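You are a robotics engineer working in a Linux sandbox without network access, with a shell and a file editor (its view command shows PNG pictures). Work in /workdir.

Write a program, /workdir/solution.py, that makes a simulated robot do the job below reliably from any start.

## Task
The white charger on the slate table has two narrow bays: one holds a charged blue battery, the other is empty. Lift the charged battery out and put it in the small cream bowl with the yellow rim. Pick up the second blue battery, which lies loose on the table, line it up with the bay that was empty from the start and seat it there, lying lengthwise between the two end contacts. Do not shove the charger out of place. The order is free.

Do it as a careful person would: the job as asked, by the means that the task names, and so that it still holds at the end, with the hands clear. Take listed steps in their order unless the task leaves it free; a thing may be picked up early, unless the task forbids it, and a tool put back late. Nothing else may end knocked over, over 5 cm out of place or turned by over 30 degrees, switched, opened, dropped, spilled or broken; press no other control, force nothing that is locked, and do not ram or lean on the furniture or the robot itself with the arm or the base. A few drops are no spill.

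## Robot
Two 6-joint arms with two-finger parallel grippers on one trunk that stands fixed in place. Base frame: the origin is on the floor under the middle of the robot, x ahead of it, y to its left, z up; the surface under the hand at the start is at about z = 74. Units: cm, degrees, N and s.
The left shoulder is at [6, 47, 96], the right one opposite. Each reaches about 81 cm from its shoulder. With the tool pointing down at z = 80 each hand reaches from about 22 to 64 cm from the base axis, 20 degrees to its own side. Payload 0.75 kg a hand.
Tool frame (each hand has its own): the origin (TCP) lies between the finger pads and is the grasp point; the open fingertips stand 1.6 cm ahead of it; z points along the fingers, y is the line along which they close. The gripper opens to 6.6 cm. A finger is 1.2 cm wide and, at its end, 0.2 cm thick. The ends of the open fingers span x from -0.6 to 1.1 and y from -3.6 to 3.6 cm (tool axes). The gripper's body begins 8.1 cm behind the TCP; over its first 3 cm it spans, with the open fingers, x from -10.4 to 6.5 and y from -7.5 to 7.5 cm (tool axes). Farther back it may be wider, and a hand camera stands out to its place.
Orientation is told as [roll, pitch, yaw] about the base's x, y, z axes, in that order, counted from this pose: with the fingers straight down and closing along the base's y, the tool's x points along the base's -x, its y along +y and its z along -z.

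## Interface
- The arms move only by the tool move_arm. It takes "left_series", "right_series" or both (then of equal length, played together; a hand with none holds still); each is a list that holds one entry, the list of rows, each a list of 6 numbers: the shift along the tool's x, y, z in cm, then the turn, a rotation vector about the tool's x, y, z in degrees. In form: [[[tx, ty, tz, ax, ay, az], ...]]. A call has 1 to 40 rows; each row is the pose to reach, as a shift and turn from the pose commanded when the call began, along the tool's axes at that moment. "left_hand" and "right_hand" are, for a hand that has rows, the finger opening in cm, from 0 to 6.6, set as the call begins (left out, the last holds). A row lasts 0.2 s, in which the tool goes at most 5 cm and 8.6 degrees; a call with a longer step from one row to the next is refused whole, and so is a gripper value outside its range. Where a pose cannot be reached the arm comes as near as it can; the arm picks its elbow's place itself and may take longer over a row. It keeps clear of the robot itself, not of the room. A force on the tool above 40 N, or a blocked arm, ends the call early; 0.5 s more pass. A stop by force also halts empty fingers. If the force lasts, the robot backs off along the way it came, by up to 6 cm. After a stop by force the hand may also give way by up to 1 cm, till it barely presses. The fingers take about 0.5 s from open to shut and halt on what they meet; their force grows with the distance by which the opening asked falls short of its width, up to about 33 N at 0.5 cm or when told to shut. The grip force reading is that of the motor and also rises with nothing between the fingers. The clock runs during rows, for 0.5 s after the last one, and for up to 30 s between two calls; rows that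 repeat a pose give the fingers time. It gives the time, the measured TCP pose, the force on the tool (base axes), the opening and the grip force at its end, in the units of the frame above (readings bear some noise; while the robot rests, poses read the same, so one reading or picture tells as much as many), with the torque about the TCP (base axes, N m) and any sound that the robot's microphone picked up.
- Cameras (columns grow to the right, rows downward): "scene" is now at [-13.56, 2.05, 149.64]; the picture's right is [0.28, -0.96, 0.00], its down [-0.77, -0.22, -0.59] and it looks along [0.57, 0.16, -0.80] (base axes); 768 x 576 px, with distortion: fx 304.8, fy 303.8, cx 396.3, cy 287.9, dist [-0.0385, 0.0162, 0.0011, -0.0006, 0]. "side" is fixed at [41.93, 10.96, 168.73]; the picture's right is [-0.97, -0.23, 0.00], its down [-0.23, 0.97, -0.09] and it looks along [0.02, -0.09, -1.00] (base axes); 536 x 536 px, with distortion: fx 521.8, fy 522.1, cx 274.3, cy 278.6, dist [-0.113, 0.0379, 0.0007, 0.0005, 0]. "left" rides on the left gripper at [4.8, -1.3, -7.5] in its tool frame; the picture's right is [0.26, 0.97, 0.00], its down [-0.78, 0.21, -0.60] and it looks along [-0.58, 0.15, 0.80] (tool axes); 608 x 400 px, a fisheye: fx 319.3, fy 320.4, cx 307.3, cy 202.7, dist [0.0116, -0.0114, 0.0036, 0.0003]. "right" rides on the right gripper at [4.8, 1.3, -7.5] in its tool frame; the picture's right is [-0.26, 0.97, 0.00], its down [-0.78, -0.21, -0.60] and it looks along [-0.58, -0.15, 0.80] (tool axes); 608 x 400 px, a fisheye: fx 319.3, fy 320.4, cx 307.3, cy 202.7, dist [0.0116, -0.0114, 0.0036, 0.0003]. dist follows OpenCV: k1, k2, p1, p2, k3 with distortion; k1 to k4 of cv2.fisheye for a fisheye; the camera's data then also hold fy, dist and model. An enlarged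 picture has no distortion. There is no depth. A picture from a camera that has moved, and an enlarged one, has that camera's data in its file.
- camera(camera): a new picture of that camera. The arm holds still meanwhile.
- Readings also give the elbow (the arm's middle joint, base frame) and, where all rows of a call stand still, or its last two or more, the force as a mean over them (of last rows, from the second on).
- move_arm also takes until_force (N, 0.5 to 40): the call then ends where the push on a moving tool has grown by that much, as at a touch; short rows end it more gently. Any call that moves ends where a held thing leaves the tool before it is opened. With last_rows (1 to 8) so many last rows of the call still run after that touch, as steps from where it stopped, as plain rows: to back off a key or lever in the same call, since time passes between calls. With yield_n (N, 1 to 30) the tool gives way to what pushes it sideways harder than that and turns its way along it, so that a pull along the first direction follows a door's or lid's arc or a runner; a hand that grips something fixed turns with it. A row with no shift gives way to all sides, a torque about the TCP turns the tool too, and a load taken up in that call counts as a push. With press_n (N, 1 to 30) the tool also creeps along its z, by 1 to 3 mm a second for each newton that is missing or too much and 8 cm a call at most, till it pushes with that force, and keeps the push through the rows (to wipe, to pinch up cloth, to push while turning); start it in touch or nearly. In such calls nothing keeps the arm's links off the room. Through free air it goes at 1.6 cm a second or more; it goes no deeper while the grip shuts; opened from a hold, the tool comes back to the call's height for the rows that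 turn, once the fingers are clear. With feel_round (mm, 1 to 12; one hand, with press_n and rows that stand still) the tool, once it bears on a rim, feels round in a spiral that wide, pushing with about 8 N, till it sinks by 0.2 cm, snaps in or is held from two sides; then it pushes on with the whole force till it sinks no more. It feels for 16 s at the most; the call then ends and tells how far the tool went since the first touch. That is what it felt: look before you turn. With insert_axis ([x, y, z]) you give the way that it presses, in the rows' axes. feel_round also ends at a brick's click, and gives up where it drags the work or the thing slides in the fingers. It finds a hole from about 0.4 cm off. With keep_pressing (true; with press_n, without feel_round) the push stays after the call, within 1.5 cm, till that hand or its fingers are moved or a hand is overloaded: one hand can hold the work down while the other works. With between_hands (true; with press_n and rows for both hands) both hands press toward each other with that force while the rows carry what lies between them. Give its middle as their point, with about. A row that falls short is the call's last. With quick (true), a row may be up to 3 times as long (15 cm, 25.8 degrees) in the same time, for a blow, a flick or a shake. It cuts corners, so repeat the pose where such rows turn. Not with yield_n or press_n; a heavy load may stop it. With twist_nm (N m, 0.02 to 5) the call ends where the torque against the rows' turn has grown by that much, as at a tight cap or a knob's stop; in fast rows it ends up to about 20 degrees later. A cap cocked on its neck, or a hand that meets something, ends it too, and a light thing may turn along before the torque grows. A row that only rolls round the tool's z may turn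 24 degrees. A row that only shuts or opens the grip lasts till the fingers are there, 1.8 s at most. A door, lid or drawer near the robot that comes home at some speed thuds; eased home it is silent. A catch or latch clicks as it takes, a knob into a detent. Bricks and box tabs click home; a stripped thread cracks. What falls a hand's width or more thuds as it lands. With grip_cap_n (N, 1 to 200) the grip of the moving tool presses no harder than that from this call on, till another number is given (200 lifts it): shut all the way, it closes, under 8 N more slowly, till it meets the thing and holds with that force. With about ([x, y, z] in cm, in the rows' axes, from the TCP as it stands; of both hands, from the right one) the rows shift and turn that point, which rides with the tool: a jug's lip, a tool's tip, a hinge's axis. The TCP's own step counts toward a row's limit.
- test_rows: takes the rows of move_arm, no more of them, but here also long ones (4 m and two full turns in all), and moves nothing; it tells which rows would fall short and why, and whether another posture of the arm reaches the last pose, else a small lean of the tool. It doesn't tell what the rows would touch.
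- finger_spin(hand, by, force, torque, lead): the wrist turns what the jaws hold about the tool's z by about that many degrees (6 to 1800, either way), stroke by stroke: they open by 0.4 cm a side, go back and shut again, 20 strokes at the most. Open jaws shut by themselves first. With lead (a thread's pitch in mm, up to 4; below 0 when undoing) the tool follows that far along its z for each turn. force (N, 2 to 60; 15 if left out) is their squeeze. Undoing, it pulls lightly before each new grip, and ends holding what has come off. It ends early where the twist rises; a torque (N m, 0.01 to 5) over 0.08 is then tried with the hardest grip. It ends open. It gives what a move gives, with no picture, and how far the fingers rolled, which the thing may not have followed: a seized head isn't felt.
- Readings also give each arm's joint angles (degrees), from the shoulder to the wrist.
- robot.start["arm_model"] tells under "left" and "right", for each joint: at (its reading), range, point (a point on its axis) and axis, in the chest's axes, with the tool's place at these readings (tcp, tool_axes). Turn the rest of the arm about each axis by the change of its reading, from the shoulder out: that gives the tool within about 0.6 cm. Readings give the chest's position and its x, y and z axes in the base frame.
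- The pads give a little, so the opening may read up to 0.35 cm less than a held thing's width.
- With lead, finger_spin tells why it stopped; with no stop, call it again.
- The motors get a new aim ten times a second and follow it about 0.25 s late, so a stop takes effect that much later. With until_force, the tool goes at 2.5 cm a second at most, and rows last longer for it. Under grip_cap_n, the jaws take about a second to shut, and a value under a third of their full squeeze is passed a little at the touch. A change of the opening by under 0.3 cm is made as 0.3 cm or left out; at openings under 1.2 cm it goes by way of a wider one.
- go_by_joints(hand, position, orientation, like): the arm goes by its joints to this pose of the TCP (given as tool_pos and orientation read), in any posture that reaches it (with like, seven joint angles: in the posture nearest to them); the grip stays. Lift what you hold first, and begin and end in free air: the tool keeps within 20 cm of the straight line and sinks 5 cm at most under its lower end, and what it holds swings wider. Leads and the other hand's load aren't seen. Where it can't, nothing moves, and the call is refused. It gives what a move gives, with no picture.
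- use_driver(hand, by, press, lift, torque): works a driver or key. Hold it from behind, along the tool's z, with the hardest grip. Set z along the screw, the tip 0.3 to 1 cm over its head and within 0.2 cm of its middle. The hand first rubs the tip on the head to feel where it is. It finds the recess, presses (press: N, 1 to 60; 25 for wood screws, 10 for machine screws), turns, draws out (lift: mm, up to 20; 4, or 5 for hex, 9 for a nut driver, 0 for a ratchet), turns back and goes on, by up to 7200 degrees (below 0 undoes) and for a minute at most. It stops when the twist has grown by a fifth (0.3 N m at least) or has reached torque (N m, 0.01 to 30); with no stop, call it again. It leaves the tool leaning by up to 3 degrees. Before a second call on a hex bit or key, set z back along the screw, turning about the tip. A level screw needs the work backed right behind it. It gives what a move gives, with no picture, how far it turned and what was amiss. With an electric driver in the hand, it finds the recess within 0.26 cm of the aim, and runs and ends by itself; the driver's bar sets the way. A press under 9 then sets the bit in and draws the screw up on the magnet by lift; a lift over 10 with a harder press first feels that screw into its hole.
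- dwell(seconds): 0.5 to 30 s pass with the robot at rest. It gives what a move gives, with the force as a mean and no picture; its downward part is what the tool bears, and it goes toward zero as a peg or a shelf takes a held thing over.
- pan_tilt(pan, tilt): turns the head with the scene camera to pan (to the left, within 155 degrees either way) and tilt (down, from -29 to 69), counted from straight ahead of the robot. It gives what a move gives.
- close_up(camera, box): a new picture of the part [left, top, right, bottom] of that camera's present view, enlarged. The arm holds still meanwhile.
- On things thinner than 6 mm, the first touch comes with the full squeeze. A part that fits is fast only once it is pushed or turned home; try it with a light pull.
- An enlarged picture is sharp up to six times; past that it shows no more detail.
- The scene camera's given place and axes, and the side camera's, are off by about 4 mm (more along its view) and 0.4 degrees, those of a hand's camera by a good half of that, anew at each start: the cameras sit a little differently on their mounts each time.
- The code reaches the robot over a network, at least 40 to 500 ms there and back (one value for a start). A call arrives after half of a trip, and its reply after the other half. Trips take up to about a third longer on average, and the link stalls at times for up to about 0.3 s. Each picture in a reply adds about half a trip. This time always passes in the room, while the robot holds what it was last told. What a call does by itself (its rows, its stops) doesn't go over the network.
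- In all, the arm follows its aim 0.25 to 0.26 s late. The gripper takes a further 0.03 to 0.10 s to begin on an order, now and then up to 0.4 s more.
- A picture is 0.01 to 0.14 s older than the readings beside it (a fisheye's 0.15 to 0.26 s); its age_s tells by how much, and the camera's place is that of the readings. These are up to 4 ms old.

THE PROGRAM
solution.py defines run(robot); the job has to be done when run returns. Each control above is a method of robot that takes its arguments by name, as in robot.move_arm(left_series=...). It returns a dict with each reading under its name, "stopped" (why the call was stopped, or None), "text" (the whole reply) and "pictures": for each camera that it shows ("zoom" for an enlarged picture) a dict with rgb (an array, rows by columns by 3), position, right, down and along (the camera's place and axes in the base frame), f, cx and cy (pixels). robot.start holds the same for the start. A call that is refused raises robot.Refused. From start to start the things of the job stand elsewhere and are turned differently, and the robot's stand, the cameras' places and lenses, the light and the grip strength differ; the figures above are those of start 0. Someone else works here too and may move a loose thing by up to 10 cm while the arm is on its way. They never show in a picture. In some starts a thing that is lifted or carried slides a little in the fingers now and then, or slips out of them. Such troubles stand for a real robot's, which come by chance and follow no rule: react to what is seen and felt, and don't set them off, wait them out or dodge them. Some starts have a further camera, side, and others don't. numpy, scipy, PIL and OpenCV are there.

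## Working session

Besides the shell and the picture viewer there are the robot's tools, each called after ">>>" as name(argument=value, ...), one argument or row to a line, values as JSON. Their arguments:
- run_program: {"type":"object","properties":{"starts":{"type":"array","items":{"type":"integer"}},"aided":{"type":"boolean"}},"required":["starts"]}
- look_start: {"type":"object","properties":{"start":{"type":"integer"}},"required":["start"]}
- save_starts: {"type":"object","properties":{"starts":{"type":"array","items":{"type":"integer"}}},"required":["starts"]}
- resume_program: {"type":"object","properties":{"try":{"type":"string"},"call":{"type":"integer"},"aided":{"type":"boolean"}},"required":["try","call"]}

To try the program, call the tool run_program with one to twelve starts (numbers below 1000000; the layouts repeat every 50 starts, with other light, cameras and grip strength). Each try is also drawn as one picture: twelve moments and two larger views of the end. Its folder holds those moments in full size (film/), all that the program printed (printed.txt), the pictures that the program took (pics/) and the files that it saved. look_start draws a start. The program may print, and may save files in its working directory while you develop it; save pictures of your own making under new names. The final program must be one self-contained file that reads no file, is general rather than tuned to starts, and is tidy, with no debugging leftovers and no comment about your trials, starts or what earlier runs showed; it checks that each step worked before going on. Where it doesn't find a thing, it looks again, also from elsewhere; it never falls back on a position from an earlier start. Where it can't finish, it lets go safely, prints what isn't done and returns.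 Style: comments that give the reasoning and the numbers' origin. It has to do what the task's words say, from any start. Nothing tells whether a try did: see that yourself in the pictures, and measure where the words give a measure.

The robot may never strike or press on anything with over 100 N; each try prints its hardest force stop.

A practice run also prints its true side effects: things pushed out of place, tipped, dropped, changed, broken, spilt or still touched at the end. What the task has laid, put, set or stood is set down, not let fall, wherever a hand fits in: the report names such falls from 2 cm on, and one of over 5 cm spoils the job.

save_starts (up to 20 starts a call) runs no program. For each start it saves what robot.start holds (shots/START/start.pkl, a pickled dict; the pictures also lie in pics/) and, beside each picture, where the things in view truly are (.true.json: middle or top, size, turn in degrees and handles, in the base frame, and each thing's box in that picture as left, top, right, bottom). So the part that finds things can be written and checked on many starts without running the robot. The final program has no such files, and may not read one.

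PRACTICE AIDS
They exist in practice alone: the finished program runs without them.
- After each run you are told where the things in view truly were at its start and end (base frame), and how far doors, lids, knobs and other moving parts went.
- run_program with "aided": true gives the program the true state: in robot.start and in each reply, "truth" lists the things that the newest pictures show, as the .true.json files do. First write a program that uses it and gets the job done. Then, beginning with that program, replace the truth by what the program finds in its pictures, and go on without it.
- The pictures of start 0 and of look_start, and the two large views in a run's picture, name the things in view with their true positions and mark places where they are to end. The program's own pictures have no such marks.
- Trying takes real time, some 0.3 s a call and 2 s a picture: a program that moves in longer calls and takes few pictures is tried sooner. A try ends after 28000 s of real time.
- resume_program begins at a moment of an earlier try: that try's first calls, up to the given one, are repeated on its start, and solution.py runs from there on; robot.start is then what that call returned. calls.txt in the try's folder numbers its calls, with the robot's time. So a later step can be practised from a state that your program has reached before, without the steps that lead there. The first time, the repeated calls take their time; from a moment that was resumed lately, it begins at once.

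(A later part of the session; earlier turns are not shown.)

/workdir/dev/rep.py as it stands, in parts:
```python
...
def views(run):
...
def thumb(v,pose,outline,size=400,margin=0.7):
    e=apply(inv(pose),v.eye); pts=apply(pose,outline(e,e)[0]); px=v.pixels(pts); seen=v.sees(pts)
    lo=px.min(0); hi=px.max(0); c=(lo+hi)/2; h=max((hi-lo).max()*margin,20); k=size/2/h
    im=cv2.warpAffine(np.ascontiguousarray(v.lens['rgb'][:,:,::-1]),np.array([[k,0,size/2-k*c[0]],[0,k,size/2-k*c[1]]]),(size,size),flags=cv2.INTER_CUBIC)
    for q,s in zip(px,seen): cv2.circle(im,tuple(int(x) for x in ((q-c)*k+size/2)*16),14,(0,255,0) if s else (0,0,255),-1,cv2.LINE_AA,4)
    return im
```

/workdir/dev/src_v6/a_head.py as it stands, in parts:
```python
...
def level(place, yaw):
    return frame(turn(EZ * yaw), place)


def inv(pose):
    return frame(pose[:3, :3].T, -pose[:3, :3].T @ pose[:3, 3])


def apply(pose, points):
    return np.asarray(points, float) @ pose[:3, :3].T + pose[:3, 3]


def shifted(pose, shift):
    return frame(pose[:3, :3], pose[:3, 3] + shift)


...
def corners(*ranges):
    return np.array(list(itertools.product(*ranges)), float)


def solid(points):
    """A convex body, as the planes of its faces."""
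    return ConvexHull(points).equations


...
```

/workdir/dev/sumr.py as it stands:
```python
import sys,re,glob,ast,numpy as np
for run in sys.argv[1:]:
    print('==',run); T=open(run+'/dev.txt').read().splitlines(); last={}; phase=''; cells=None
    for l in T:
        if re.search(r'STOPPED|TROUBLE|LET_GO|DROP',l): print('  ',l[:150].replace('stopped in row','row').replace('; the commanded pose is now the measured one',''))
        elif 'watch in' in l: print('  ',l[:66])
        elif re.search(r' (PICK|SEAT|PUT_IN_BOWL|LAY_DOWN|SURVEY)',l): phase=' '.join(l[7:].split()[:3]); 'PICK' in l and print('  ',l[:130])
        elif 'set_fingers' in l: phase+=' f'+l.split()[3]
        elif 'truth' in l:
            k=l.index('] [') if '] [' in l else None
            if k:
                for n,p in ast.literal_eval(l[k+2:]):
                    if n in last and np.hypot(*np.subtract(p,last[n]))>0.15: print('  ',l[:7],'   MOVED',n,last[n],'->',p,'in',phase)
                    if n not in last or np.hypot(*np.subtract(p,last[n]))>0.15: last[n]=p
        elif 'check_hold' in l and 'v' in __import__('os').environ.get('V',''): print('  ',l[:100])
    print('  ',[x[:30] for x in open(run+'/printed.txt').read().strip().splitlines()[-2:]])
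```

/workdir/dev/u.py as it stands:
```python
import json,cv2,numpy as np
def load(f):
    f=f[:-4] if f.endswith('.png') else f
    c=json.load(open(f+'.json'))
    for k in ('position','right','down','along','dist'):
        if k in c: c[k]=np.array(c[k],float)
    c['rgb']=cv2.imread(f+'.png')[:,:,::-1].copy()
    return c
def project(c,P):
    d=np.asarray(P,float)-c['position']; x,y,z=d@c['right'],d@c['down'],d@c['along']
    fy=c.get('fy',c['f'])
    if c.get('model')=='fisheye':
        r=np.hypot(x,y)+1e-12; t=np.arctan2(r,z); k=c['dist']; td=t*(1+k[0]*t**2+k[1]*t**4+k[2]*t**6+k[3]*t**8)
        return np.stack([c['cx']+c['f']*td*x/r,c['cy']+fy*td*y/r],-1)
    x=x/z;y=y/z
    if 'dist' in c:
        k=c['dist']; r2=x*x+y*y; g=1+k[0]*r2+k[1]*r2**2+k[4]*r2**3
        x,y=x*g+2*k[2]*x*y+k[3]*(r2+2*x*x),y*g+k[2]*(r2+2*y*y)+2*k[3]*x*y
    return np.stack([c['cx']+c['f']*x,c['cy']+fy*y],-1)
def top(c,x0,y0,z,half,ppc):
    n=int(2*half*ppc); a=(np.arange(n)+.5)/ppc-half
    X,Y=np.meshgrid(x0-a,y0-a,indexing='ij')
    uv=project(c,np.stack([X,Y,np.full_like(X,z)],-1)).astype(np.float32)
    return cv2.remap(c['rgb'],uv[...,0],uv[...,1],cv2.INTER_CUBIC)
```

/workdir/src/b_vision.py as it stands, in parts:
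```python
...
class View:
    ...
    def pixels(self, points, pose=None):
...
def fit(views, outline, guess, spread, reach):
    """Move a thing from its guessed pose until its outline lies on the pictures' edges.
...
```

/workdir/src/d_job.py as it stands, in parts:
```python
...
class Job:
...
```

```bash
cd /workdir && python3 dev/sumr.py runs/01[4-8]* runs/02* 2>/dev/null | grep "MOVED bowl\|==" | grep -B1 MOVED | grep -v "^--" | cut -c1-140; grep -n -B12 -A14 "TROUBLE" runs/022_start112/dev.txt | head -0; awk '$1>=150 && $1<=182' runs/022_start112/dev.txt | cut -c1-200 | uniq
```

```text
== runs/016_start15
    133.4     MOVED bowl [37.0, 17.4] -> [29.9, 18.8] in PICK charged left f2.2
 154.8   travel right to [ 34.52 -31.58  76.41] err [ 0.11  0.04 -0.01 -0.16 -0.22  0.19] q [ 34  22 121 -13  45 140] 
 161.4   travel right to [34.50 -7.91 79.01] err [-0.13  0.09  0.01 -0.12  0.25 -0.16] q [ 58  35  89 -12  52  67] 
 165.8   travel right to [46.15 -7.91 79.01] err [-0.16 -0.01 -0.22 -0.18  0.15  0.13] q [ 47  48  64 -10  62  54] 
 165.8       truth [([48.7, 11.5, 75.2], -90.0, 66), ([46.0, -7.8, 79.1], -91.0, 8)] [('bowl', [48.6, 10.9]), ('rger', [44.7, -10.0])]
 165.8     fit#79 charger 154/176 [ 44.55 -10.07  75.99] h0.0 t-0.1 moved [-0.07  0.05 -0.01  0.09  0.15  0.04]
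 165.8   correct left by [ 0.07 -0.05  0.01 -0.09 -0.15 -0.04] off [-0.01  0.02 -0.07 -0.20  1.83 -2.56] shift [ 0.52 -0.13  0.02] 
 165.8       truth [([48.7, 11.5, 75.2], -90.0, 66), ([46.0, -7.8, 79.1], -91.0, 8)] [('bowl', [48.6, 10.9]), ('rger', [44.7, -10.0])]
 165.8     fit#80 charger 113/113 [ 44.65 -10.16  75.99] h0.0 t0.1 moved [ 0.03 -0.04 -0.01 -0.02 -0.12  0.03]
 165.8   correct right by [-0.03  0.04  0.01  0.02  0.12 -0.03] off [-0.12 -0.11 -0.04  1.29 -0.74 -2.97] shift [-0.16 -0.37 -0.03] 
 165.8     fit#80 cell 73/98 [46.01 -7.91 79.00] h-0.9 t-0.7 moved [ 0.01 -0.02 -0.20 -0.01  0.42 -1.01]
 165.8     fit#80 cell 73/98 [46.00 -7.91 79.01] h-0.9 t-0.7 moved [ 0.01 -0.02 -0.20 -0.10 -5.55 -0.99]
 165.8   check_hold held [-0.07 -0.02 -0.19] axis [-0.98 -0.01  0.18] open 1.28 
 165.8     fit#79 cell2 92/151 [45.96 -7.91 79.07] h-0.7 t-1.3 moved [-0.05 -0.01  0.07  0.01  0.58  0.21]
 165.8   watch in bay frame [-0.21  0.01  2.36] h-0.7 t-1.3 held [-0.03 -0.03 -0.27] [-0.98 -0.01  0.19] 
 168.4   move right err [-0.10  0.08 -0.00 -0.10 -0.08 -0.24] 
 170.0   inch right W err [-0.07  0.04  0.00 -0.29 -0.23  0.12] dz 1.32 F [ -9.70 -10.40  -2.70] 
 171.3   inch right W err [-0.06 -0.15  0.00 -0.70 -0.19 -0.23] dz 1.40 F [-12.00 -12.70  -3.10] 
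 172.9   inch right W err [-0.07  0.03  0.00 -0.30 -0.02  0.09] dz 1.45 F [-2.10 -1.40 -2.00] 
 174.2   inch right W err [ 0.09  0.01  0.00 -0.34 -0.44  0.20] dz 1.51 F [ 7.60  8.30 -1.40] 
 175.6   inch right W err [ 0.01  0.05  0.00 -0.30 -0.18 -0.20] dz 1.50 F [-7.30 -7.90 -2.50] 
 175.6       truth [([48.7, 11.5, 75.2], -90.0, 66), ([46.5, -7.4, 79.2], -90.0, 9)] [('bowl', [48.6, 10.9]), ('rger', [44.7, -10.0])]
 175.6     fit#87 charger 152/176 [ 44.64 -10.15  75.99] h-0.0 t0.1 moved [ 0.03 -0.03 -0.01 -0.06 -0.11 -0.00]
 175.6   correct left by [-0.03  0.03  0.01  0.06  0.11  0.00] off [-0.02  0.00 -0.09 -0.23  1.97 -2.48] shift [ 0.56 -0.14  0.04] 
 175.6       truth [([48.7, 11.5, 75.2], -90.0, 66), ([46.5, -7.4, 79.2], -90.0, 9)] [('bowl', [48.6, 10.9]), ('rger', [44.7, -10.0])]
 175.6     fit#88 charger 106/106 [ 44.63 -10.09  76.00] h-0.0 t-0.1 moved [ 0.01  0.03  0.00  0.05  0.08 -0.01]
 175.6   correct right by [-0.01 -0.03 -0.00 -0.05 -0.08  0.01] off [-0.11 -0.10 -0.03  1.19 -0.76 -2.93] shift [-0.20 -0.39 -0.04] 
 175.6     fit#88 cell 79/98 [46.55 -7.57 79.02] h-0.1 t2.2 moved [ 0.08 -0.00 -0.09 -0.01 -0.93  0.14]
 175.6   check_hold held [-0.09 -0.03 -0.16] axis [-0.98 -0.00  0.18] open 1.28 
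 175.6     fit#87 cell2 107/151 [46.47 -7.58 79.13] h-0.3 t2.1 moved [-0.08 -0.00  0.11  0.01  0.12 -0.18]
 175.6   watch in bay frame [ 0.30  0.34  2.42] h-0.2 t2.1 held [-0.04 -0.03 -0.29] [-0.98 -0.01  0.18] 
 178.4   inch right S err [ 0.01 -0.07  0.00 -0.40 -1.14 -0.14] dz 0.04 F [ 0.50  1.00  4.60] 
 178.4       truth [([48.7, 11.5, 75.2], -90.0, 66), ([46.1, -7.9, 77.2], -90.0, 7)] [('bowl', [48.6, 10.9]), ('rger', [44.7, -10.0])]
 178.4     fit#90 charger 114/175 [ 44.61 -10.11  75.99] h-0.0 t-0.1 moved [-0.01  0.00 -0.01 -0.03  0.06 -0.01]
 178.4     fit#90 charger 55/161 [36.97 -9.80 76.23] h179.7 t-1.1 moved [-0.05 -0.48  0.23  0.46 -1.13 11.75]
 178.4     fit#90 charger 114/200 [ 44.61 -10.11  75.99] h-0.0 t-0.1 moved [ 0.06  0.81 -0.01 -0.00  0.10 11.97]
 178.4     fit#90 charger 11/146 [37.52 -8.44 75.92] h126.6 t2.1 moved [-0.30 -0.32 -0.08  1.22  1.88  0.64]
 178.4     fit#90 charger 10/170 [ 42.03 -14.40  76.11] h-55.1 t0.3 moved [-0.31 -0.05  0.11  1.28 -2.37 -1.11]
 178.4     fit#90 charger 16/142 [ 36.90 -11.86  76.05] h-149.6 t7.4 moved [-0.12 -0.14  0.05 -4.84  5.72  0.50]
 178.4     fit#90 charger 14/170 [43.57 -8.36 75.74] h28.8 t3.9 moved [-0.12 -0.49 -0.26  4.16 -2.13 -1.14]
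 178.4     fit#90 charger 17/170 [39.87 -6.52 77.01] h86.9 t2.3 moved [ 0.05 -0.00  1.01  2.24 -1.19  2.85]
 178.4     fit#90 charger 18/170 [ 38.90 -14.60  76.23] h-100.1 t-3.2 moved [-0.11 -0.42  0.23  3.20 -0.00 -4.13]
 178.4       truth [([48.7, 11.5, 75.2], -90.0, 66), ([46.1, -7.9, 77.2], -90.0, 7)] [('bowl', [48.6, 10.9]), ('rger', [44.7, -10.0])]
 178.4     fit#91 charger 116/175 [ 44.60 -10.06  76.03] h0.0 t0.1 moved [-0.02  0.06  0.03  0.11 -0.09  0.02]
 178.4     fit#91 charger 62/200 [36.94 -9.82 76.14] h179.6 t-1.5 moved [-0.08 -0.50  0.14  0.34 -1.57 11.62]
 178.4     fit#91 charger 119/200 [ 44.60 -10.06  76.03] h-0.0 t0.0 moved [ 0.05  0.86  0.03  0.14 -0.06 11.97]
 178.4     fit#91 charger 16/170 [37.47 -8.52 75.93] h127.6 t1.4 moved [-0.35 -0.40 -0.07  1.49  0.35  1.59]
 178.4     fit#91 charger 20/170 [ 41.93 -14.59  75.89] h-55.1 t-0.2 moved [-0.41 -0.24 -0.11  1.82 -2.25 -1.14]
 178.4     fit#91 charger 18/170 [ 36.90 -11.11  75.86] h-151.7 t-2.8 moved [-0.12  0.21 -0.14  2.08 -2.01 -1.67]
 178.4     fit#91 charger 21/170 [43.52 -7.48 76.18] h25.5 t3.3 moved [-0.17 -0.01  0.18 -0.34 -3.87 -4.57]
 178.4     fit#91 charger 32/206 [39.94 -8.23 75.63] h82.9 t4.0 moved [ 0.12 -1.31 -0.37  3.96 -0.26 -1.11]
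 178.4     fit#91 charger 29/206 [ 38.84 -15.09  75.91] h-99.4 t-0.8 moved [-0.17 -0.51 -0.09  0.76 -0.71 -3.42]
 178.4 LET_GO loose right
 182.0   move right err [-0.10 -0.06 -0.02  0.07  0.13 -0.03] 
 182.0 LAY_DOWN loose right
 182.0       truth [([48.7, 11.5, 75.2], -90.0, 66), ([46.1, -7.9, 79.3], -90.0, 7)] [('bowl', [48.6, 10.9]), ('rger', [44.7, -10.0])]
 182.0     bowl#93 [ 48.25  10.75  74.00] h0.0 t0.0
```

```bash
cd /workdir && cat > /tmp/v.py <<'EOF'
exec(open('dev/rep.py').read())
V=views('runs/022_start112'); ch=level([44.62,-10.12,76],0); ims=[]
for n in (87,90):
    v=V[n]; p,h,k=fit([v],charger_outline,ch,[.5,.5,.5,2,2,2],.7); print(h,k)
    ims.append(thumb(v,p,charger_outline,760,0.6))
cv2.imwrite('/tmp/a.png',np.hstack(ims))
EOF
python3 /tmp/v.py
```

```text
152 176
114 175
```

View /tmp/a.png

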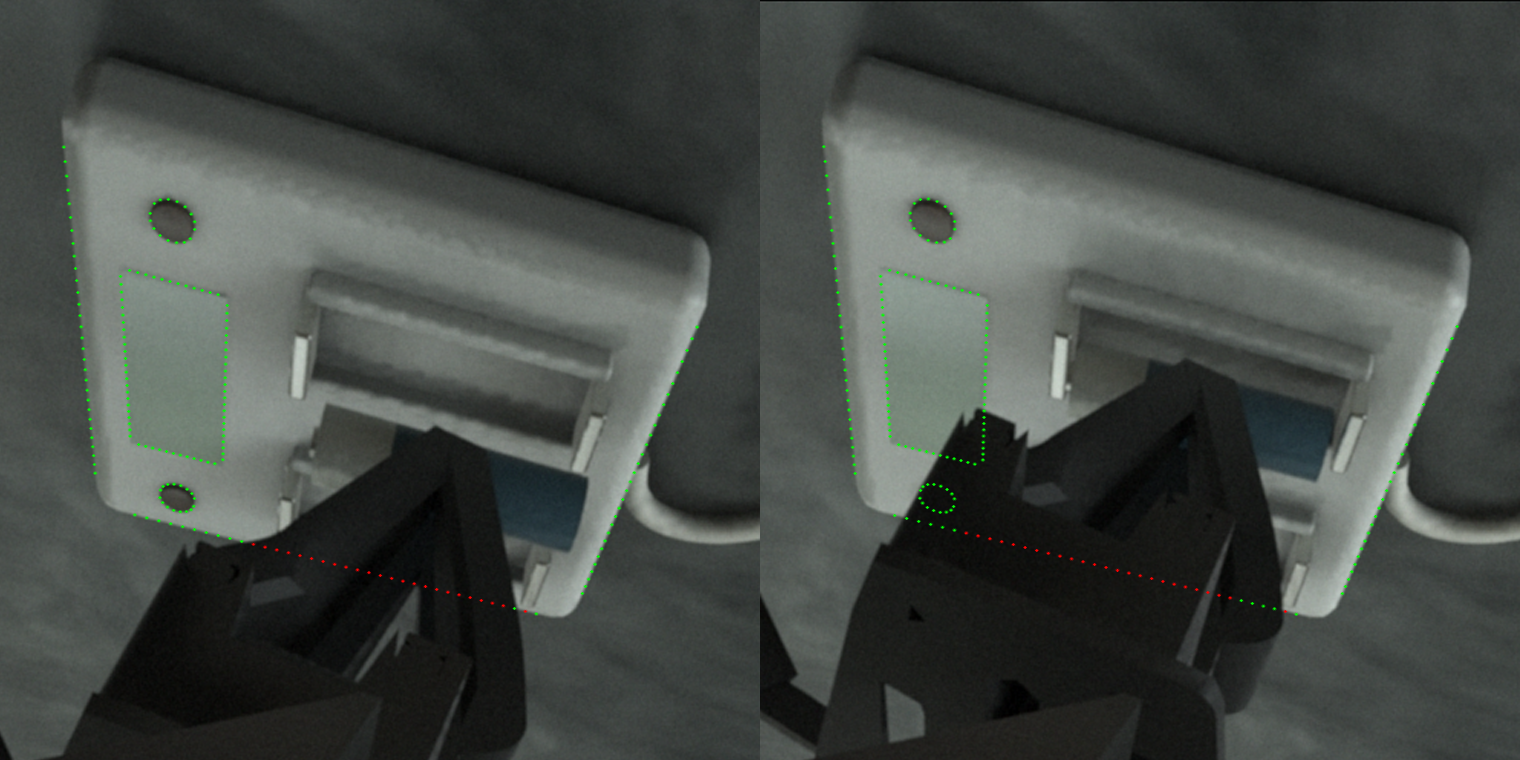

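```bash
cd /workdir && cat > /tmp/v.py <<'EOF'
exec(open('dev/rep.py').read())
run='runs/022_start112'
V=views(run); ch=level([44.62,-10.12,76],0); ims=[]
d=pickle.load(open('shots/12/start.pkl','rb'))
class R: start=d
job=Job(R); arm=job.arms[1]; print(arm.camera)
for n,m in ((87,88),(90,None)):
    v=V[n]
    hand=V[88].pose@inv(arm.camera)
    if m is None: hand=shifted(hand,np.array([-.4,-.5,-2.0]))
    box=apply(hand,corners((2.5,7.5),(-3.5,3.5),(-13,-7.5)))
    v.solids=v.solids+[solid(box)]
    p,h,k=fit([v],charger_outline,ch,[.5,.5,.5,2,2,2],.7); print(h,k)
    im=np.ascontiguousarray(v.lens['rgb'][:,:,::-1]); im=cv2.convertScaleAbs(im,alpha=2.2)
    hull=cv2.convexHull(v.pixels(box).astype(np.int32)); cv2.polylines(im,[hull],True,(0,255,255),1)
    cv2.circle(im,tuple(v.pixels((hand@arm.camera)[:3,3]).astype(int).tolist()),4,(0,0,255),-1)
    ims.append(im)
cv2.imwrite('/tmp/a.png',np.hstack(ims))
EOF
python3 /tmp/v.py
```

```text
[[-0.25 -0.78 -0.58  4.49]
 [ 0.97 -0.20 -0.15  1.19]
 [ 0.00 -0.60  0.80 -9.05]
 [ 0.00  0.00  0.00  1.00]]
152 176
111 174
```

View /tmp/a.png

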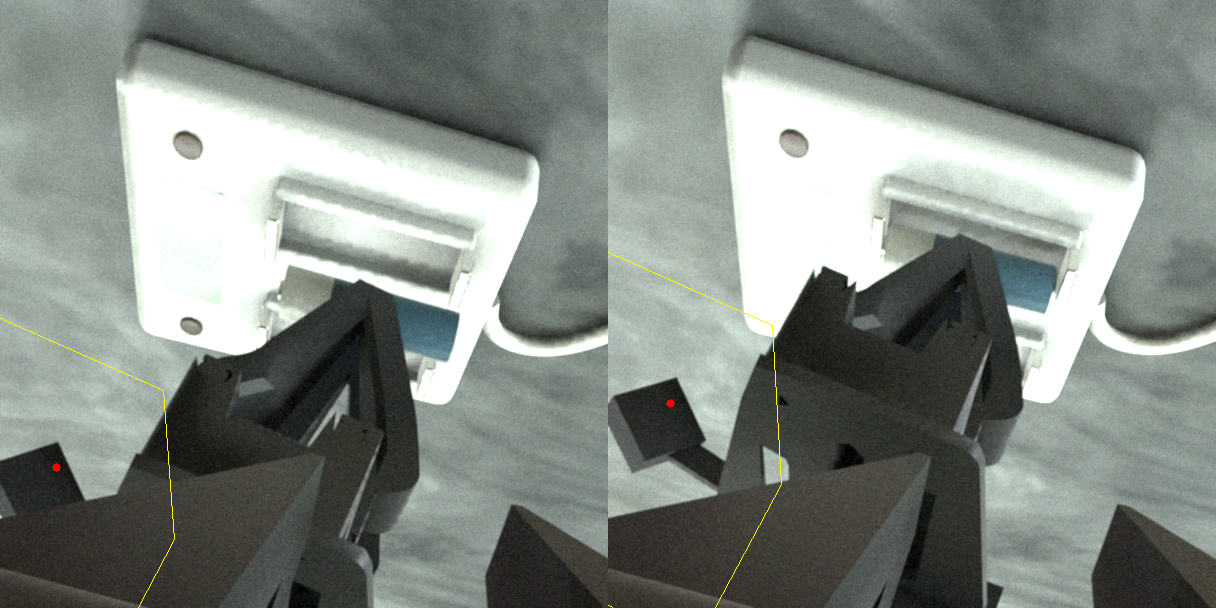

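```bash
cd /workdir; wc -l src/*.py; cat src/a_head.py; cat dev/build.py; cat dev/ed.py
```

```text
  145 src/a_head.py
  478 src/b_vision.py
  246 src/c_arm.py
  662 src/d_job.py
 1531 total
"""Swap the batteries ("cells") of a two-bay charger.

The head camera finds charger, bowl and cells to about a centimetre. All finer work
is done with the hand cameras, by fitting 3-D outlines of the known things to the
edges in a picture. The charged cell goes to the bowl first, so that two cells never
crowd the charger. Then one hand seats the loose cell while the other hand's camera
watches from the side. Where no one grip suits both ends of a way, the cell is laid
on the table and taken up anew. Every step is checked and, if need be, redone.

Units are cm and degrees. A pose is a 4 x 4 matrix in the base frame.
"""
import contextlib
import itertools

import cv2
import numpy as np
from scipy.ndimage import correlate1d, maximum_filter1d
from scipy.spatial import ConvexHull
from scipy.spatial.transform import Rotation

# ---- Sizes of the things, measured in enlarged pictures -----------------------------
TABLE_Z = 74.0                      # given with the robot
WORK_AREA = ((18, 76), (-48, 38))   # x and y range of the table that the arms can serve
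DECK_X, DECK_Z = 18.0, 84.0         # front edge and top of the robot's own deck

# Cell frame: origin in the middle, x from the white end to the blue end.
CELL_R, CELL_HALF, BAND_X = 0.715, 2.45, -1.15

# Charger frame: origin in the middle of the top face, x from the display to the bays.
CHARGER_HALF, CHARGER_H, EDGE_R = (5.85, 5.0), 2.0, 0.62
DISPLAY_X, DISPLAY_Y = (-4.85, -2.85), 2.25
LAMP_X, LAMP_Y, LAMP_R, LAMP_H = -3.85, 3.6, 0.39, 0.09
BAY_X, BAY_Y = 1.55, 2.2
BAY_HALF = (2.65, 0.85)             # inside: a cell has 0.2 of play each way lengthwise
WALL, RAIL_H, CONTACT_H = 0.3, 0.5, 1.2
CORD_H = 8.0                        # the cord arches this high behind the charger

BOWL_R, BOWL_H, BOWL_FLOOR = 7.4, 5.6, 0.5

# Hand frame: the tool's axes, with the origin midway between the fingers' ends.
TIP_IN_TOOL = (0.3, 0.0, 1.6)
TIP_HALF, TIP_THICK = 0.51, 0.16
WIDE_OPEN = 6.6
PLAY = 0.8                          # how much wider than a cell the fingers open to pass it

EX, EY, EZ = np.eye(3)
DOWN = np.diag([-1.0, 1.0, -1.0])   # tool axes at orientation [0, 0, 0]


class Trouble(Exception):
    """A step did not work. The job looks afresh and tries again."""


# ---- Geometry -----------------------------------------------------------------------
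def unit(v):
    return v / (np.linalg.norm(v, axis=-1, keepdims=True) + 1e-12)


def turn(rotvec):
    return cv2.Rodrigues(np.radians(np.asarray(rotvec, float)))[0]


def rotvec_of(rotation):
    return Rotation.from_matrix(rotation).as_rotvec(degrees=True)


def wrap(angle):
    return (angle + 180) % 360 - 180


def heading(v):
    return np.degrees(np.arctan2(v[1], v[0]))


def frame(rotation=np.eye(3), place=(0, 0, 0)):
    pose = np.eye(4)
    pose[:3, :3], pose[:3, 3] = rotation, place
    return pose


def level(place, yaw):
    return frame(turn(EZ * yaw), place)


def inv(pose):
    return frame(pose[:3, :3].T, -pose[:3, :3].T @ pose[:3, 3])


def apply(pose, points):
    return np.asarray(points, float) @ pose[:3, :3].T + pose[:3, 3]


def shifted(pose, shift):
    return frame(pose[:3, :3], pose[:3, 3] + shift)


def nudged(pose, change):
    """The pose shifted by change[:3] and turned about its own origin by change[3:]."""
    return frame(turn(change[3:]) @ pose[:3, :3], pose[:3, 3] + change[:3])


def change_between(pose, goal):
    """The change for which nudged(pose, change) is the goal."""
    return np.r_[goal[:3, 3] - pose[:3, 3], rotvec_of(goal[:3, :3] @ pose[:3, :3].T)]


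def apart(a, b):
    """Distance between two poses as seen from above."""
    return np.linalg.norm(a[:2, 3] - b[:2, 3])


def rolled(cell, roll, up=EZ):
    """The same cell, its frame turned about the axis to stand upright and then by roll."""
    x = cell[:3, 0]
    y = unit(np.cross(up, x))
    return frame(np.stack([x, y, np.cross(x, y)], 1) @ turn(EX * roll), cell[:3, 3])


def eased(rows):
    """Shares of a way that needs so many rows at full pace, slowing down to its end."""
    return np.sin(np.linspace(0, np.pi / 2, int(1.5 * rows) + 3)[1:])


def corners(*ranges):
    return np.array(list(itertools.product(*ranges)), float)


def solid(points):
    """A convex body, as the planes of its faces."""
    return ConvexHull(points).equations


def unhidden(points, eye, solids):
    """Which points can be seen from the eye, past the solids."""
    seen = np.ones(len(points), bool)
    for planes in solids:
        height = planes[:, :3] @ eye + planes[:, 3]
        slope = (points - eye) @ planes[:, :3].T
        crossing = -height / np.where(np.abs(slope) < 1e-9, 1e-9, slope)
        enters = np.where(slope < 0, crossing, 0).max(1)
        leaves = np.where(slope >= 0, crossing, 1).min(1)
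        seen &= np.maximum(enters, 0) >= np.minimum(leaves, 1)
    return seen


import sys,glob
src=[open(f).read().strip('\n') for f in sorted(glob.glob('src/[a-z]_*.py'))]
text='\n\n\n'.join(src)+'\n'
for extra in sys.argv[1:]: text+='\n\n'+open(extra).read()
open('solution.py','w').write(text); compile(text,'solution.py','exec'); print(len(text.splitlines()),'lines')
A,B,C,D='src/a_head.py','src/b_vision.py','src/c_arm.py','src/d_job.py'
def sub(path,old,new):
    s=open(path).read(); assert s.count(old)==1,(path,old,s.count(old)); open(path,'w').write(s.replace(old,new))
def between(path,a,b,new):
    s=open(path).read(); i=s.index(a); j=s.index(b,i); open(path,'w').write(s[:i]+new+s[j:])
```

```bash
cd /workdir; sed -n 1,420p src/b_vision.py
```

```text
# ---- Pictures -----------------------------------------------------------------------
class View:
    """A picture, the camera's pose (x right, y down, z along) and what blocks its sight."""

    def __init__(self, picture, pose=None, solids=()):
        self.lens = picture
        axes = np.array([picture["right"], picture["down"], picture["along"]]).T
        told = frame(Rotation.from_matrix(axes).as_matrix(), picture["position"])
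        self.pose = told if pose is None else pose
        self.solids = list(solids)
        # Slate and charger are both grey, so the median tint is the camera's colour cast.
        rgb = picture["rgb"].astype(np.float32)
        some = rgb[::4, ::4].reshape(-1, 3)
        some = some[(some.mean(1) > 40) & (some.max(1) < 245)]
        if len(some):
            rgb /= np.median(some / some.mean(1, keepdims=True), axis=0)
        self.rgb = rgb

    @property
    def eye(self):
        return self.pose[:3, 3]

    def pixels(self, points, pose=None):
        lens = self.lens
        x, y, z = np.moveaxis(apply(inv(self.pose if pose is None else pose), points), -1, 0)
        if lens.get("model") == "fisheye":
            r = np.hypot(x, y) + 1e-12
            angle = np.arctan2(r, z)
            gain = angle * np.polyval([*lens["dist"][::-1], 1], angle ** 2) / r
            x, y = x * gain, y * gain
        else:
            x, y = x / np.maximum(z, 1e-3), y / np.maximum(z, 1e-3)
            if lens.get("dist") is not None:
                k1, k2, p1, p2, k3 = lens["dist"]
                r2 = x * x + y * y
                gain = np.polyval([k3, k2, k1, 1], r2)
                x, y = (x * gain + 2 * p1 * x * y + p2 * (r2 + 2 * x * x),
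                        y * gain + 2 * p2 * x * y + p1 * (r2 + 2 * y * y))
        return np.stack([lens["cx"] + lens["f"] * x,
                         lens["cy"] + lens.get("fy", lens["f"]) * y], -1)

    def px_per_cm(self, point):
        return self.lens["f"] / np.linalg.norm(point - self.eye)

    def covers(self, pixels):
        size = np.array(self.rgb.shape[1::-1])
        return ((pixels > 3) & (pixels < size - 4)).all(-1)

    def sees(self, points):
        flat = points.reshape(-1, 3)
        seen = self.covers(self.pixels(flat)) & unhidden(flat, self.eye, self.solids)
        return seen.reshape(points.shape[:-1])

    def colours(self, pixels, blur=0):
        rgb = cv2.GaussianBlur(self.rgb, (0, 0), blur) if blur > 0.4 else self.rgb
        pixels = pixels.astype(np.float32)
        return cv2.remap(rgb, pixels[..., 0], pixels[..., 1], cv2.INTER_LINEAR,
                         borderMode=cv2.BORDER_REPLICATE)

    def from_above(self, area, z, step):
        """The picture laid on the plane at height z: grid points, colours, visibility."""
        xs, ys = (np.arange(low, high, step) for low, high in area)
        grid = np.stack(np.meshgrid(xs, ys, [z], indexing="ij"), -1)[:, :, 0]
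        seen = self.sees(grid)
        middle = grid[seen].mean(0) if seen.any() else grid.mean((0, 1))
        return grid, self.colours(self.pixels(grid), 0.4 * step * self.px_per_cm(middle)), seen

    def box_round(self, points, square):
        """A box in this picture that holds the points, for an enlargement."""
        pixels, size = self.pixels(points), np.array(self.rgb.shape[1::-1])
        low, high = pixels.min(0), pixels.max(0)
        span = np.maximum(high - low, size[0] / 6)      # sharp up to six times
        span = np.minimum(span.max(), size.min()) if square else np.minimum(span, size)
        low = np.clip((low + high - span) / 2, 0, size - span)
        return [int(v) for v in (*low, *(low + span))]


def along_sight(view, point, z):
    """The point at height z that the view shows in the same place."""
    return view.eye + (point - view.eye) * (z - view.eye[2]) / (point[2] - view.eye[2])


def around(place, radius):
    return [(v - radius, v + radius) for v in place[:2]]


# Tints are taken relative to brightness, which makes them hold in light and shade.
def bright(c):
    return c.mean(-1)


def green(c):
    return (c[..., 1] - (c[..., 0] + c[..., 2]) / 2) / (bright(c) + 10)


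def blue(c):
    return (c[..., 2] - c[..., 0]) / (bright(c) + 10)


def yellow(c):
    return (np.minimum(c[..., 0], c[..., 1]) - c[..., 2]) / (bright(c) + 10)


# Kinds of edge: each rates the step from the colour inside an outline to that outside.
def dark_edge(inner, outer):
    return (bright(outer) - bright(inner)) * (bright(inner) < 0.85 * bright(outer))


def light_edge(inner, outer):
    return dark_edge(outer, inner)


def green_edge(inner, outer):
    return (bright(outer) - bright(inner)) * (green(inner) - green(outer) > 0.012)


def band_edge(inner, outer):
    """The cell's white band: brighter than the table, and creamier than the charger."""
    brighter = bright(outer) < 0.85 * bright(inner)
    return np.linalg.norm(inner - outer, axis=-1) * (brighter | (blue(outer) - blue(inner) > 0.015))


def blue_edge(inner, outer):
    return np.linalg.norm(inner - outer, axis=-1) * (blue(inner) - blue(outer) > 0.05)


# ---- Outlines: rows of points, each with its tangent, outward direction and kind ------
def line(a, b, outward, kind, count):
    a, b = np.array(a, float), np.array(b, float)
    points = a + (b - a) * (np.arange(count)[:, None] + 0.5) / count
    return (points, np.tile(unit(b - a), (count, 1)), np.tile(outward, (count, 1)),
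            np.full(count, kind))


def rod_side(a, b, radius, outward, kind, count, eye):
    """The line along which a rod with the axis a-b turns away from the eye."""
    points, along, _, kinds = line(a, b, outward, kind, count)
    to_eye = eye - points[0] - along[0] * ((eye - points[0]) @ along[0])
    sideways = unit(np.cross(along[0], to_eye))
    sideways *= np.sign(sideways @ outward)
    lean = min(radius / np.linalg.norm(to_eye), 0.99)
    normal = unit(to_eye) * lean + sideways * np.sqrt(1 - lean ** 2)
    return points + radius * normal, along, np.tile(normal, (count, 1)), kinds


def arc(centre, u, v, radius, half_angle, kind, count, outward=None):
    angle = np.radians(half_angle * ((2 * np.arange(count)[:, None] + 1) / count - 1))
    radial = np.cos(angle) * u + np.sin(angle) * v
    return (centre + radius * radial, np.cos(angle) * v - np.sin(angle) * u,
            radial if outward is None else np.tile(outward, (count, 1)), np.full(count, kind))


def joined(parts):
    return [np.concatenate(column) for column in zip(*parts)]


def charger_outline(eye, first_eye):
    """Display, lamps and the body's rounded top edges. Edges that face the camera are
    left out; first_eye decides which, so that the list stays the same during a fit."""
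    (near, far), (half_x, half_y), r = DISPLAY_X, CHARGER_HALF, EDGE_R
    parts = []
    for s, x in ((-1, near), (1, far)):
        parts.append(line([x, 0.1 - DISPLAY_Y, 0], [x, DISPLAY_Y - 0.1, 0], s * EX, green_edge, 24))
        parts.append(line([near + 0.1, s * DISPLAY_Y, 0], [far - 0.1, s * DISPLAY_Y, 0],
                          s * EY, green_edge, 12))
        lamp = np.array([LAMP_X, s * LAMP_Y, 0])
        rim = arc(lamp, EX, EY, LAMP_R, 180, dark_edge, 16)
        rim[0][:, 2] = LAMP_H * (rim[2] @ (first_eye - lamp) < 0)   # its far side stands up
        parts.append(rim)
        if s * first_eye[1] < half_y:
            y, x = s * (half_y - r), half_x - r - 0.2
            parts.append(rod_side([-x, y, -r], [x, y, -r], r, s * EY + 0.3 * EZ,
                                  light_edge, 36, eye))
        if s * first_eye[0] < half_x:
            x, y = s * (half_x - r), half_y - r - 0.2
            parts.append(rod_side([x, -y, -r], [x, y, -r], r, s * EX + 0.3 * EZ,
                                  light_edge, 30, eye))
    return joined(parts)


def cell_outline(eye, first_eye):
    """Both sides, the near half of the band's border, and of each end the half that
    stands against the background: the far one if the end's face is in sight."""
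    facing = unit(eye * [0, 1, 1])
    across = np.cross(EX, facing)
    parts = [arc(EX * BAND_X, facing, across, CELL_R, 60, blue_edge, 14, -EX)]
    for s, kind in ((1, blue_edge), (-1, band_edge)):
        half = -facing if s * first_eye[0] > CELL_HALF else facing
        parts.append(arc(s * EX * CELL_HALF, half, across, CELL_R, 60, kind, 14, s * EX))
    for side in (across, -across):
        parts.append(rod_side(EX * (BAND_X + 0.1), EX * (CELL_HALF - 0.1), CELL_R, side,
                              blue_edge, 22, eye))
        parts.append(rod_side(EX * (0.1 - CELL_HALF), EX * (BAND_X - 0.1), CELL_R, side,
                              band_edge, 6, eye))
    return joined(parts)


def finger_outline(_, __):
    """The ends of the wide open fingers as their own camera sees them."""
    parts = []
    for s in (1, -1):
        outer = np.array([TIP_HALF, s * (WIDE_OPEN / 2 + TIP_THICK), 0])
        near, far = corners((TIP_HALF, -TIP_HALF), [s * WIDE_OPEN / 2], [0])
        back, pad = np.array([0.198, s * 0.439, -1]), np.array([-0.333, s * 0.088, -1])
        parts += [line(outer + 0.15 * back, outer + 2.6 * back, s * EY, dark_edge, 20),
                  line(outer, near, EZ, dark_edge, 3),
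                  line(near - 0.1 * EX, far + 0.1 * EX, -s * EY, dark_edge, 8),
                  line(far + 0.15 * pad, far + 3 * pad, -s * EY, dark_edge, 20)]
    return joined(parts)


def finger_solids(hand, opening):
    """Each finger as a wedge and the block behind it, from three of its cross-sections."""
    solids = []
    for s in (1, -1):
        tip, root, base = (corners(xs, s * (opening / 2 + np.array(ys)), [z]) for xs, ys, z in (
            ((-0.55, 0.55), (0, 0.2), 0.05), ((-2.05, 1.5), (0.4, 2.3), -4.5),
            ((-2.1, 1.5), (0.85, 4.0), -9.7)))
        knuckle = corners((-2.05, 1.5), [s * (opening / 2 + 3.4)], [-4.5])
        solids += [solid(apply(hand, np.vstack(part))) for part in ((tip, root), (root, knuckle, base))]
    return solids


def bay_solids(charger):
    """The contacts at the ends of both bays, and the rails along their sides."""
    (half_x, half_y), wall = BAY_HALF, np.array([0, WALL])
    boxes = []
    for y, s in itertools.product((BAY_Y, -BAY_Y), (1, -1)):
        boxes += [corners(BAY_X + s * (half_x + wall), (y - half_y, y + half_y), (0, CONTACT_H + 0.05)),
                  corners((BAY_X - half_x, BAY_X + half_x), y + s * (half_y + wall), (0, RAIL_H + 0.05))]
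    return [solid(apply(charger, box)) for box in boxes]


def cell_solid(cell):
    return solid(apply(cell, corners((-2.7, 2.7), (-0.85, 0.85), (-0.85, 0.85))))


# ---- Fitting an outline to the edges in pictures --------------------------------------
def find_edges(view, pixels, normals, kinds, reach):
    """Along each normal, the offset of the best edge of its kind within reach (pixels)."""
    step = max(0.5, reach / 30)
    count = int(reach / step) + 8
    offsets = np.arange(-count, count + 1) * step
    lines = pixels[:, None] + offsets[:, None] * normals[:, None]
    along = normals[:, None, ::-1] * [-1, 1]
    colours = np.mean([view.colours(lines + k * along) for k in range(-2, 3)], axis=0)
    taps = np.arange(-7, 8)
    weights = np.maximum(taps, 0) * np.exp(-taps ** 2 / 12.5)   # half a Gaussian's slope
    outer = correlate1d(colours, weights / weights.sum(), axis=1)
    inner = correlate1d(colours, weights[::-1] / weights.sum(), axis=1)
    rating = np.zeros(colours.shape[:2])
    for kind in set(kinds):
        rating[kinds == kind] = kind(inner[kinds == kind], outer[kinds == kind])
    best = 8 + np.argmax((rating * np.exp(-0.5 * (offsets / reach) ** 2))[:, 8:-8], axis=1)
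    before, peak, after = (rating[np.arange(len(best)), best + k] for k in (-1, 0, 1))
    between = 0.5 * (before - after) / np.minimum(before - 2 * peak + after, -1e-6)
    found = (peak > 4) & (best > 8) & (best < len(offsets) - 9)     # 4 is above the grain
    return offsets[best] + step * np.clip(between, -1, 1), found


def fit(views, outline, guess, spread, reach):
    """Move a thing from its guessed pose until its outline lies on the pictures' edges.

    spread says how far the guess may be off, as shift and turn along the thing's own
    axes; reach (cm) is how far edges are sought at first. Returns the pose and the
    number of outline points that lie on an edge and that are in sight.
    """
    spread = np.array(spread, float)
    first_eyes = [apply(inv(guess), view.eye) for view in views]

    def pose_at(x):
        return guess @ nudged(np.eye(4), x)

    def shape(x, k):
        pose = pose_at(x)
        points, along, outward, kinds = outline(apply(inv(pose), views[k].eye), first_eyes[k])
        return apply(pose, points), along @ pose[:3, :3].T, outward @ pose[:3, :3].T, kinds

    def misses(x):
        return np.concatenate([
            ((views[k].pixels(shape(x, k)[0]) - edge) * normals).sum(1)[found]
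            for k, (edge, normals, found) in enumerate(matches)])

    x = np.zeros(6)
    widest = max(3.0, reach * max(view.px_per_cm(guess[:3, 3]) for view in views))
    for pixel_reach in [widest, *np.geomspace(widest, 3, 6), 3]:
        matches, in_sight = [], 0
        for k, view in enumerate(views):
            points, along, outward, kinds = shape(x, k)
            pixels = view.pixels(points)
            normals = unit(view.pixels(points + 0.01 * along) - pixels)[:, ::-1] * [-1, 1]
            side = ((view.pixels(points + 0.01 * outward) - pixels) * normals).sum(1)
            normals *= np.where(side < 0, -1, 1)[:, None]
            offsets, found = find_edges(view, pixels, normals, kinds, pixel_reach)
            seen = view.sees(points)
            in_sight += seen.sum()
            matches.append((pixels + offsets[:, None] * normals, normals, found & seen))
        miss = misses(x)
        slopes = np.stack([(misses(x + 1e-3 * e) - miss) / 1e-3 for e in np.eye(6)], 1)
        step = np.zeros(6)
        for scale in np.geomspace(pixel_reach, max(pixel_reach / 5, 0.8), 6):
            weight = (1 + ((miss + slopes @ step) / scale) ** 2) ** -2 / max(scale, 1) ** 2
            step = -np.linalg.solve(slopes.T @ (weight[:, None] * slopes) + np.diag(spread ** -2),
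                                    slopes.T @ (weight * miss) + x / spread ** 2)
        x += step
    return pose_at(x), int((np.abs(misses(x)) < 1.3).sum()), int(in_sight)


# ---- Finding things from scratch ------------------------------------------------------
def fit_charger(view, guesses, spread, reach, least):
    """The charger's pose, or None unless nearly all of its outline's points in sight lie
    on edges, and at least so many (of some 200) do."""
    fits = [fit([view], charger_outline, guess, spread, reach) for guess in guesses]
    good = [(2 * hits - in_sight, pose) for pose, hits, in_sight in fits
            if hits >= max(least, 0.72 * in_sight)]
    return max(good, key=lambda pair: pair[0])[1] if good else None


def charger_guesses(view, area):
    """The best matches of the charger's top view, in brightness and in green, one for
    each of a few different headings."""
    step, half = 0.4, 23        # the pattern is 18 cm wide: the body and some table
    grid, colours, seen = view.from_above(area, TABLE_Z + CHARGER_H, step)
    if seen.sum() < 500:
        return []
    pure = green(colours) - abs(blue(colours)) / 2      # neither the rim's yellow nor a cell's teal
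    maps = [np.where(seen, m, np.median(m[seen])).astype(np.float32)
            for m in (np.log(bright(colours) + 10), np.clip(pure, -0.02, 0.08))]
    offsets = np.stack(np.mgrid[-half:half + 1, -half:half + 1], -1) * step
    matches = []
    for yaw in range(0, 360, 6):
        x, y = np.moveaxis(offsets @ turn(EZ * yaw)[:2, :2], -1, 0)
        body = (abs(x) < CHARGER_HALF[0]) & (abs(y) < CHARGER_HALF[1])
        display = (x > DISPLAY_X[0]) & (x < DISPLAY_X[1]) & (abs(y) < DISPLAY_Y)
        lamps = np.hypot(x - LAMP_X, abs(y) - LAMP_Y) < LAMP_R + 0.1
        score = sum(cv2.matchTemplate(m, pattern.astype(np.float32), cv2.TM_CCOEFF_NORMED)
                    for m, pattern in zip(maps, (body - 0.3 * display - lamps, display)))
        i, j = np.unravel_index(np.argmax(score), score.shape)
        matches.append((score[i, j], yaw, grid[i + half, j + half]))
    best = []
    for _, yaw, place in sorted(matches, key=lambda match: -match[0]):
        if all(abs(wrap(yaw - other)) > 40 for other, _ in best):
            best.append((yaw, place))
    return [level(place, yaw) for yaw, place in best[:4]]


def find_charger(view, area):
    """Display and lamps look the same after half a turn, so each guess is tried both ways."""
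    ways = np.eye(4), level([2 * LAMP_X, 0, 0], 180)
    guesses = [guess @ way for guess in charger_guesses(view, area) for way in ways]
    return fit_charger(view, guesses, [1, 1, 1, 4, 4, 4], 1.0, least=60)


def find_bowl(view, area):
    """The bowl's foot: where a circle of its size is yellower than just outside of it."""
    step = 0.25
    grid, colours, seen = view.from_above([(a - 9, b + 9) for a, b in area],
                                          TABLE_Z + BOWL_H, step)
    tint = cv2.dilate(yellow(colours), np.ones((3, 3)))     # the rim is thin
    edge = int(9 / step)

    def ring(image, radius, angle):
        i, j = edge + np.round(radius / step * np.array([np.cos(angle), np.sin(angle)])).astype(int)
        return image[i:i + len(image) - 2 * edge, j:j + image.shape[1] - 2 * edge]

    votes = voters = 0
    for angle in np.linspace(0, 2 * np.pi, 48, endpoint=False):
        both = ring(seen, BOWL_R - 0.3, angle) & ring(seen, BOWL_R + 1.2, angle)
        rise = ring(tint, BOWL_R - 0.3, angle) - ring(tint, BOWL_R + 1.2, angle)
        votes = votes + both * np.clip(rise / 0.25, -1, 1)
        voters = voters + both
    score = cv2.GaussianBlur(votes / np.maximum(voters, 20), (0, 0), 1.5)
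    i, j = np.unravel_index(np.argmax(score), score.shape)
    if score[i, j] < 0.5:
        return None
    return level(grid[i + edge, j + edge] - EZ * BOWL_H, 0)


def blue_spots(view, area, z):
    """The middles of patches that are bluer than their surroundings, largest first."""
    step = 0.25
    grid, colours, seen = view.from_above(area, z, step)
    tint = np.clip(128 + 100 * blue(colours), 0, 255).astype(np.uint8)
    excess = (tint.astype(float) - np.maximum(cv2.medianBlur(tint, 31), 120)) / 100
    mask = (seen & (excess > 0.2)).astype(np.uint8)
    mask = cv2.morphologyEx(mask, cv2.MORPH_CLOSE, np.ones((3, 3)))     # bridge highlights
    count, labels = cv2.connectedComponents(mask)
    patches = sorted((grid[labels == k] for k in range(1, count)), key=len, reverse=True)
    # The blue part covers 5 cm2, more when seen aslant and less when partly hidden.
    return [p.mean(0) for p in patches if 1.2 < len(p) * step ** 2 < 20]


def on_cell(view, poses, xs, ys):
    """Colours and visibility of points so far along and across each of the cells."""
    poses = np.array(poses)
    centre, axis = poses[:, None, :3, 3], poses[:, None, :3, 0]
    across = unit(np.cross(axis, view.eye - centre))
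    x, y = corners(xs, ys, [0])[:, :2].T[:, :, None]
    height = np.sqrt(np.maximum(CELL_R ** 2 - y ** 2, 0))
    points = centre + x * axis + y * across + height * np.cross(across, axis)
    blur = 0.08 * view.px_per_cm(poses[0, :3, 3])
    return view.colours(view.pixels(points), blur), view.sees(points)


def cell_likeness(view, poses):
    """For each pose, up to 1: blue where a cell there would be blue, and not round it."""
    def blue_share(xs, ys):
        colours, seen = on_cell(view, poses, xs, ys)
        blueness = np.clip((blue(colours) - 0.08) / 0.2, 0, 1)
        return (blueness * seen).sum(1) / np.maximum(seen.sum(1), 0.4 * seen.shape[1])

    body, on_top = np.linspace(BAND_X + 0.2, CELL_HALF - 0.2, 8), (-0.45, 0, 0.45)
    ends = BAND_X - 0.6, BAND_X - 0.25, CELL_HALF + 0.25, CELL_HALF + 0.6
    return blue_share(body, on_top) - 0.5 * (blue_share(body, (-1, 1)) + blue_share(ends, on_top))


def flipped(cell):
    """The cell with the same blue part, but with its white end on the other side."""
    return cell @ level([BAND_X + CELL_HALF, 0, 0], 180)
```

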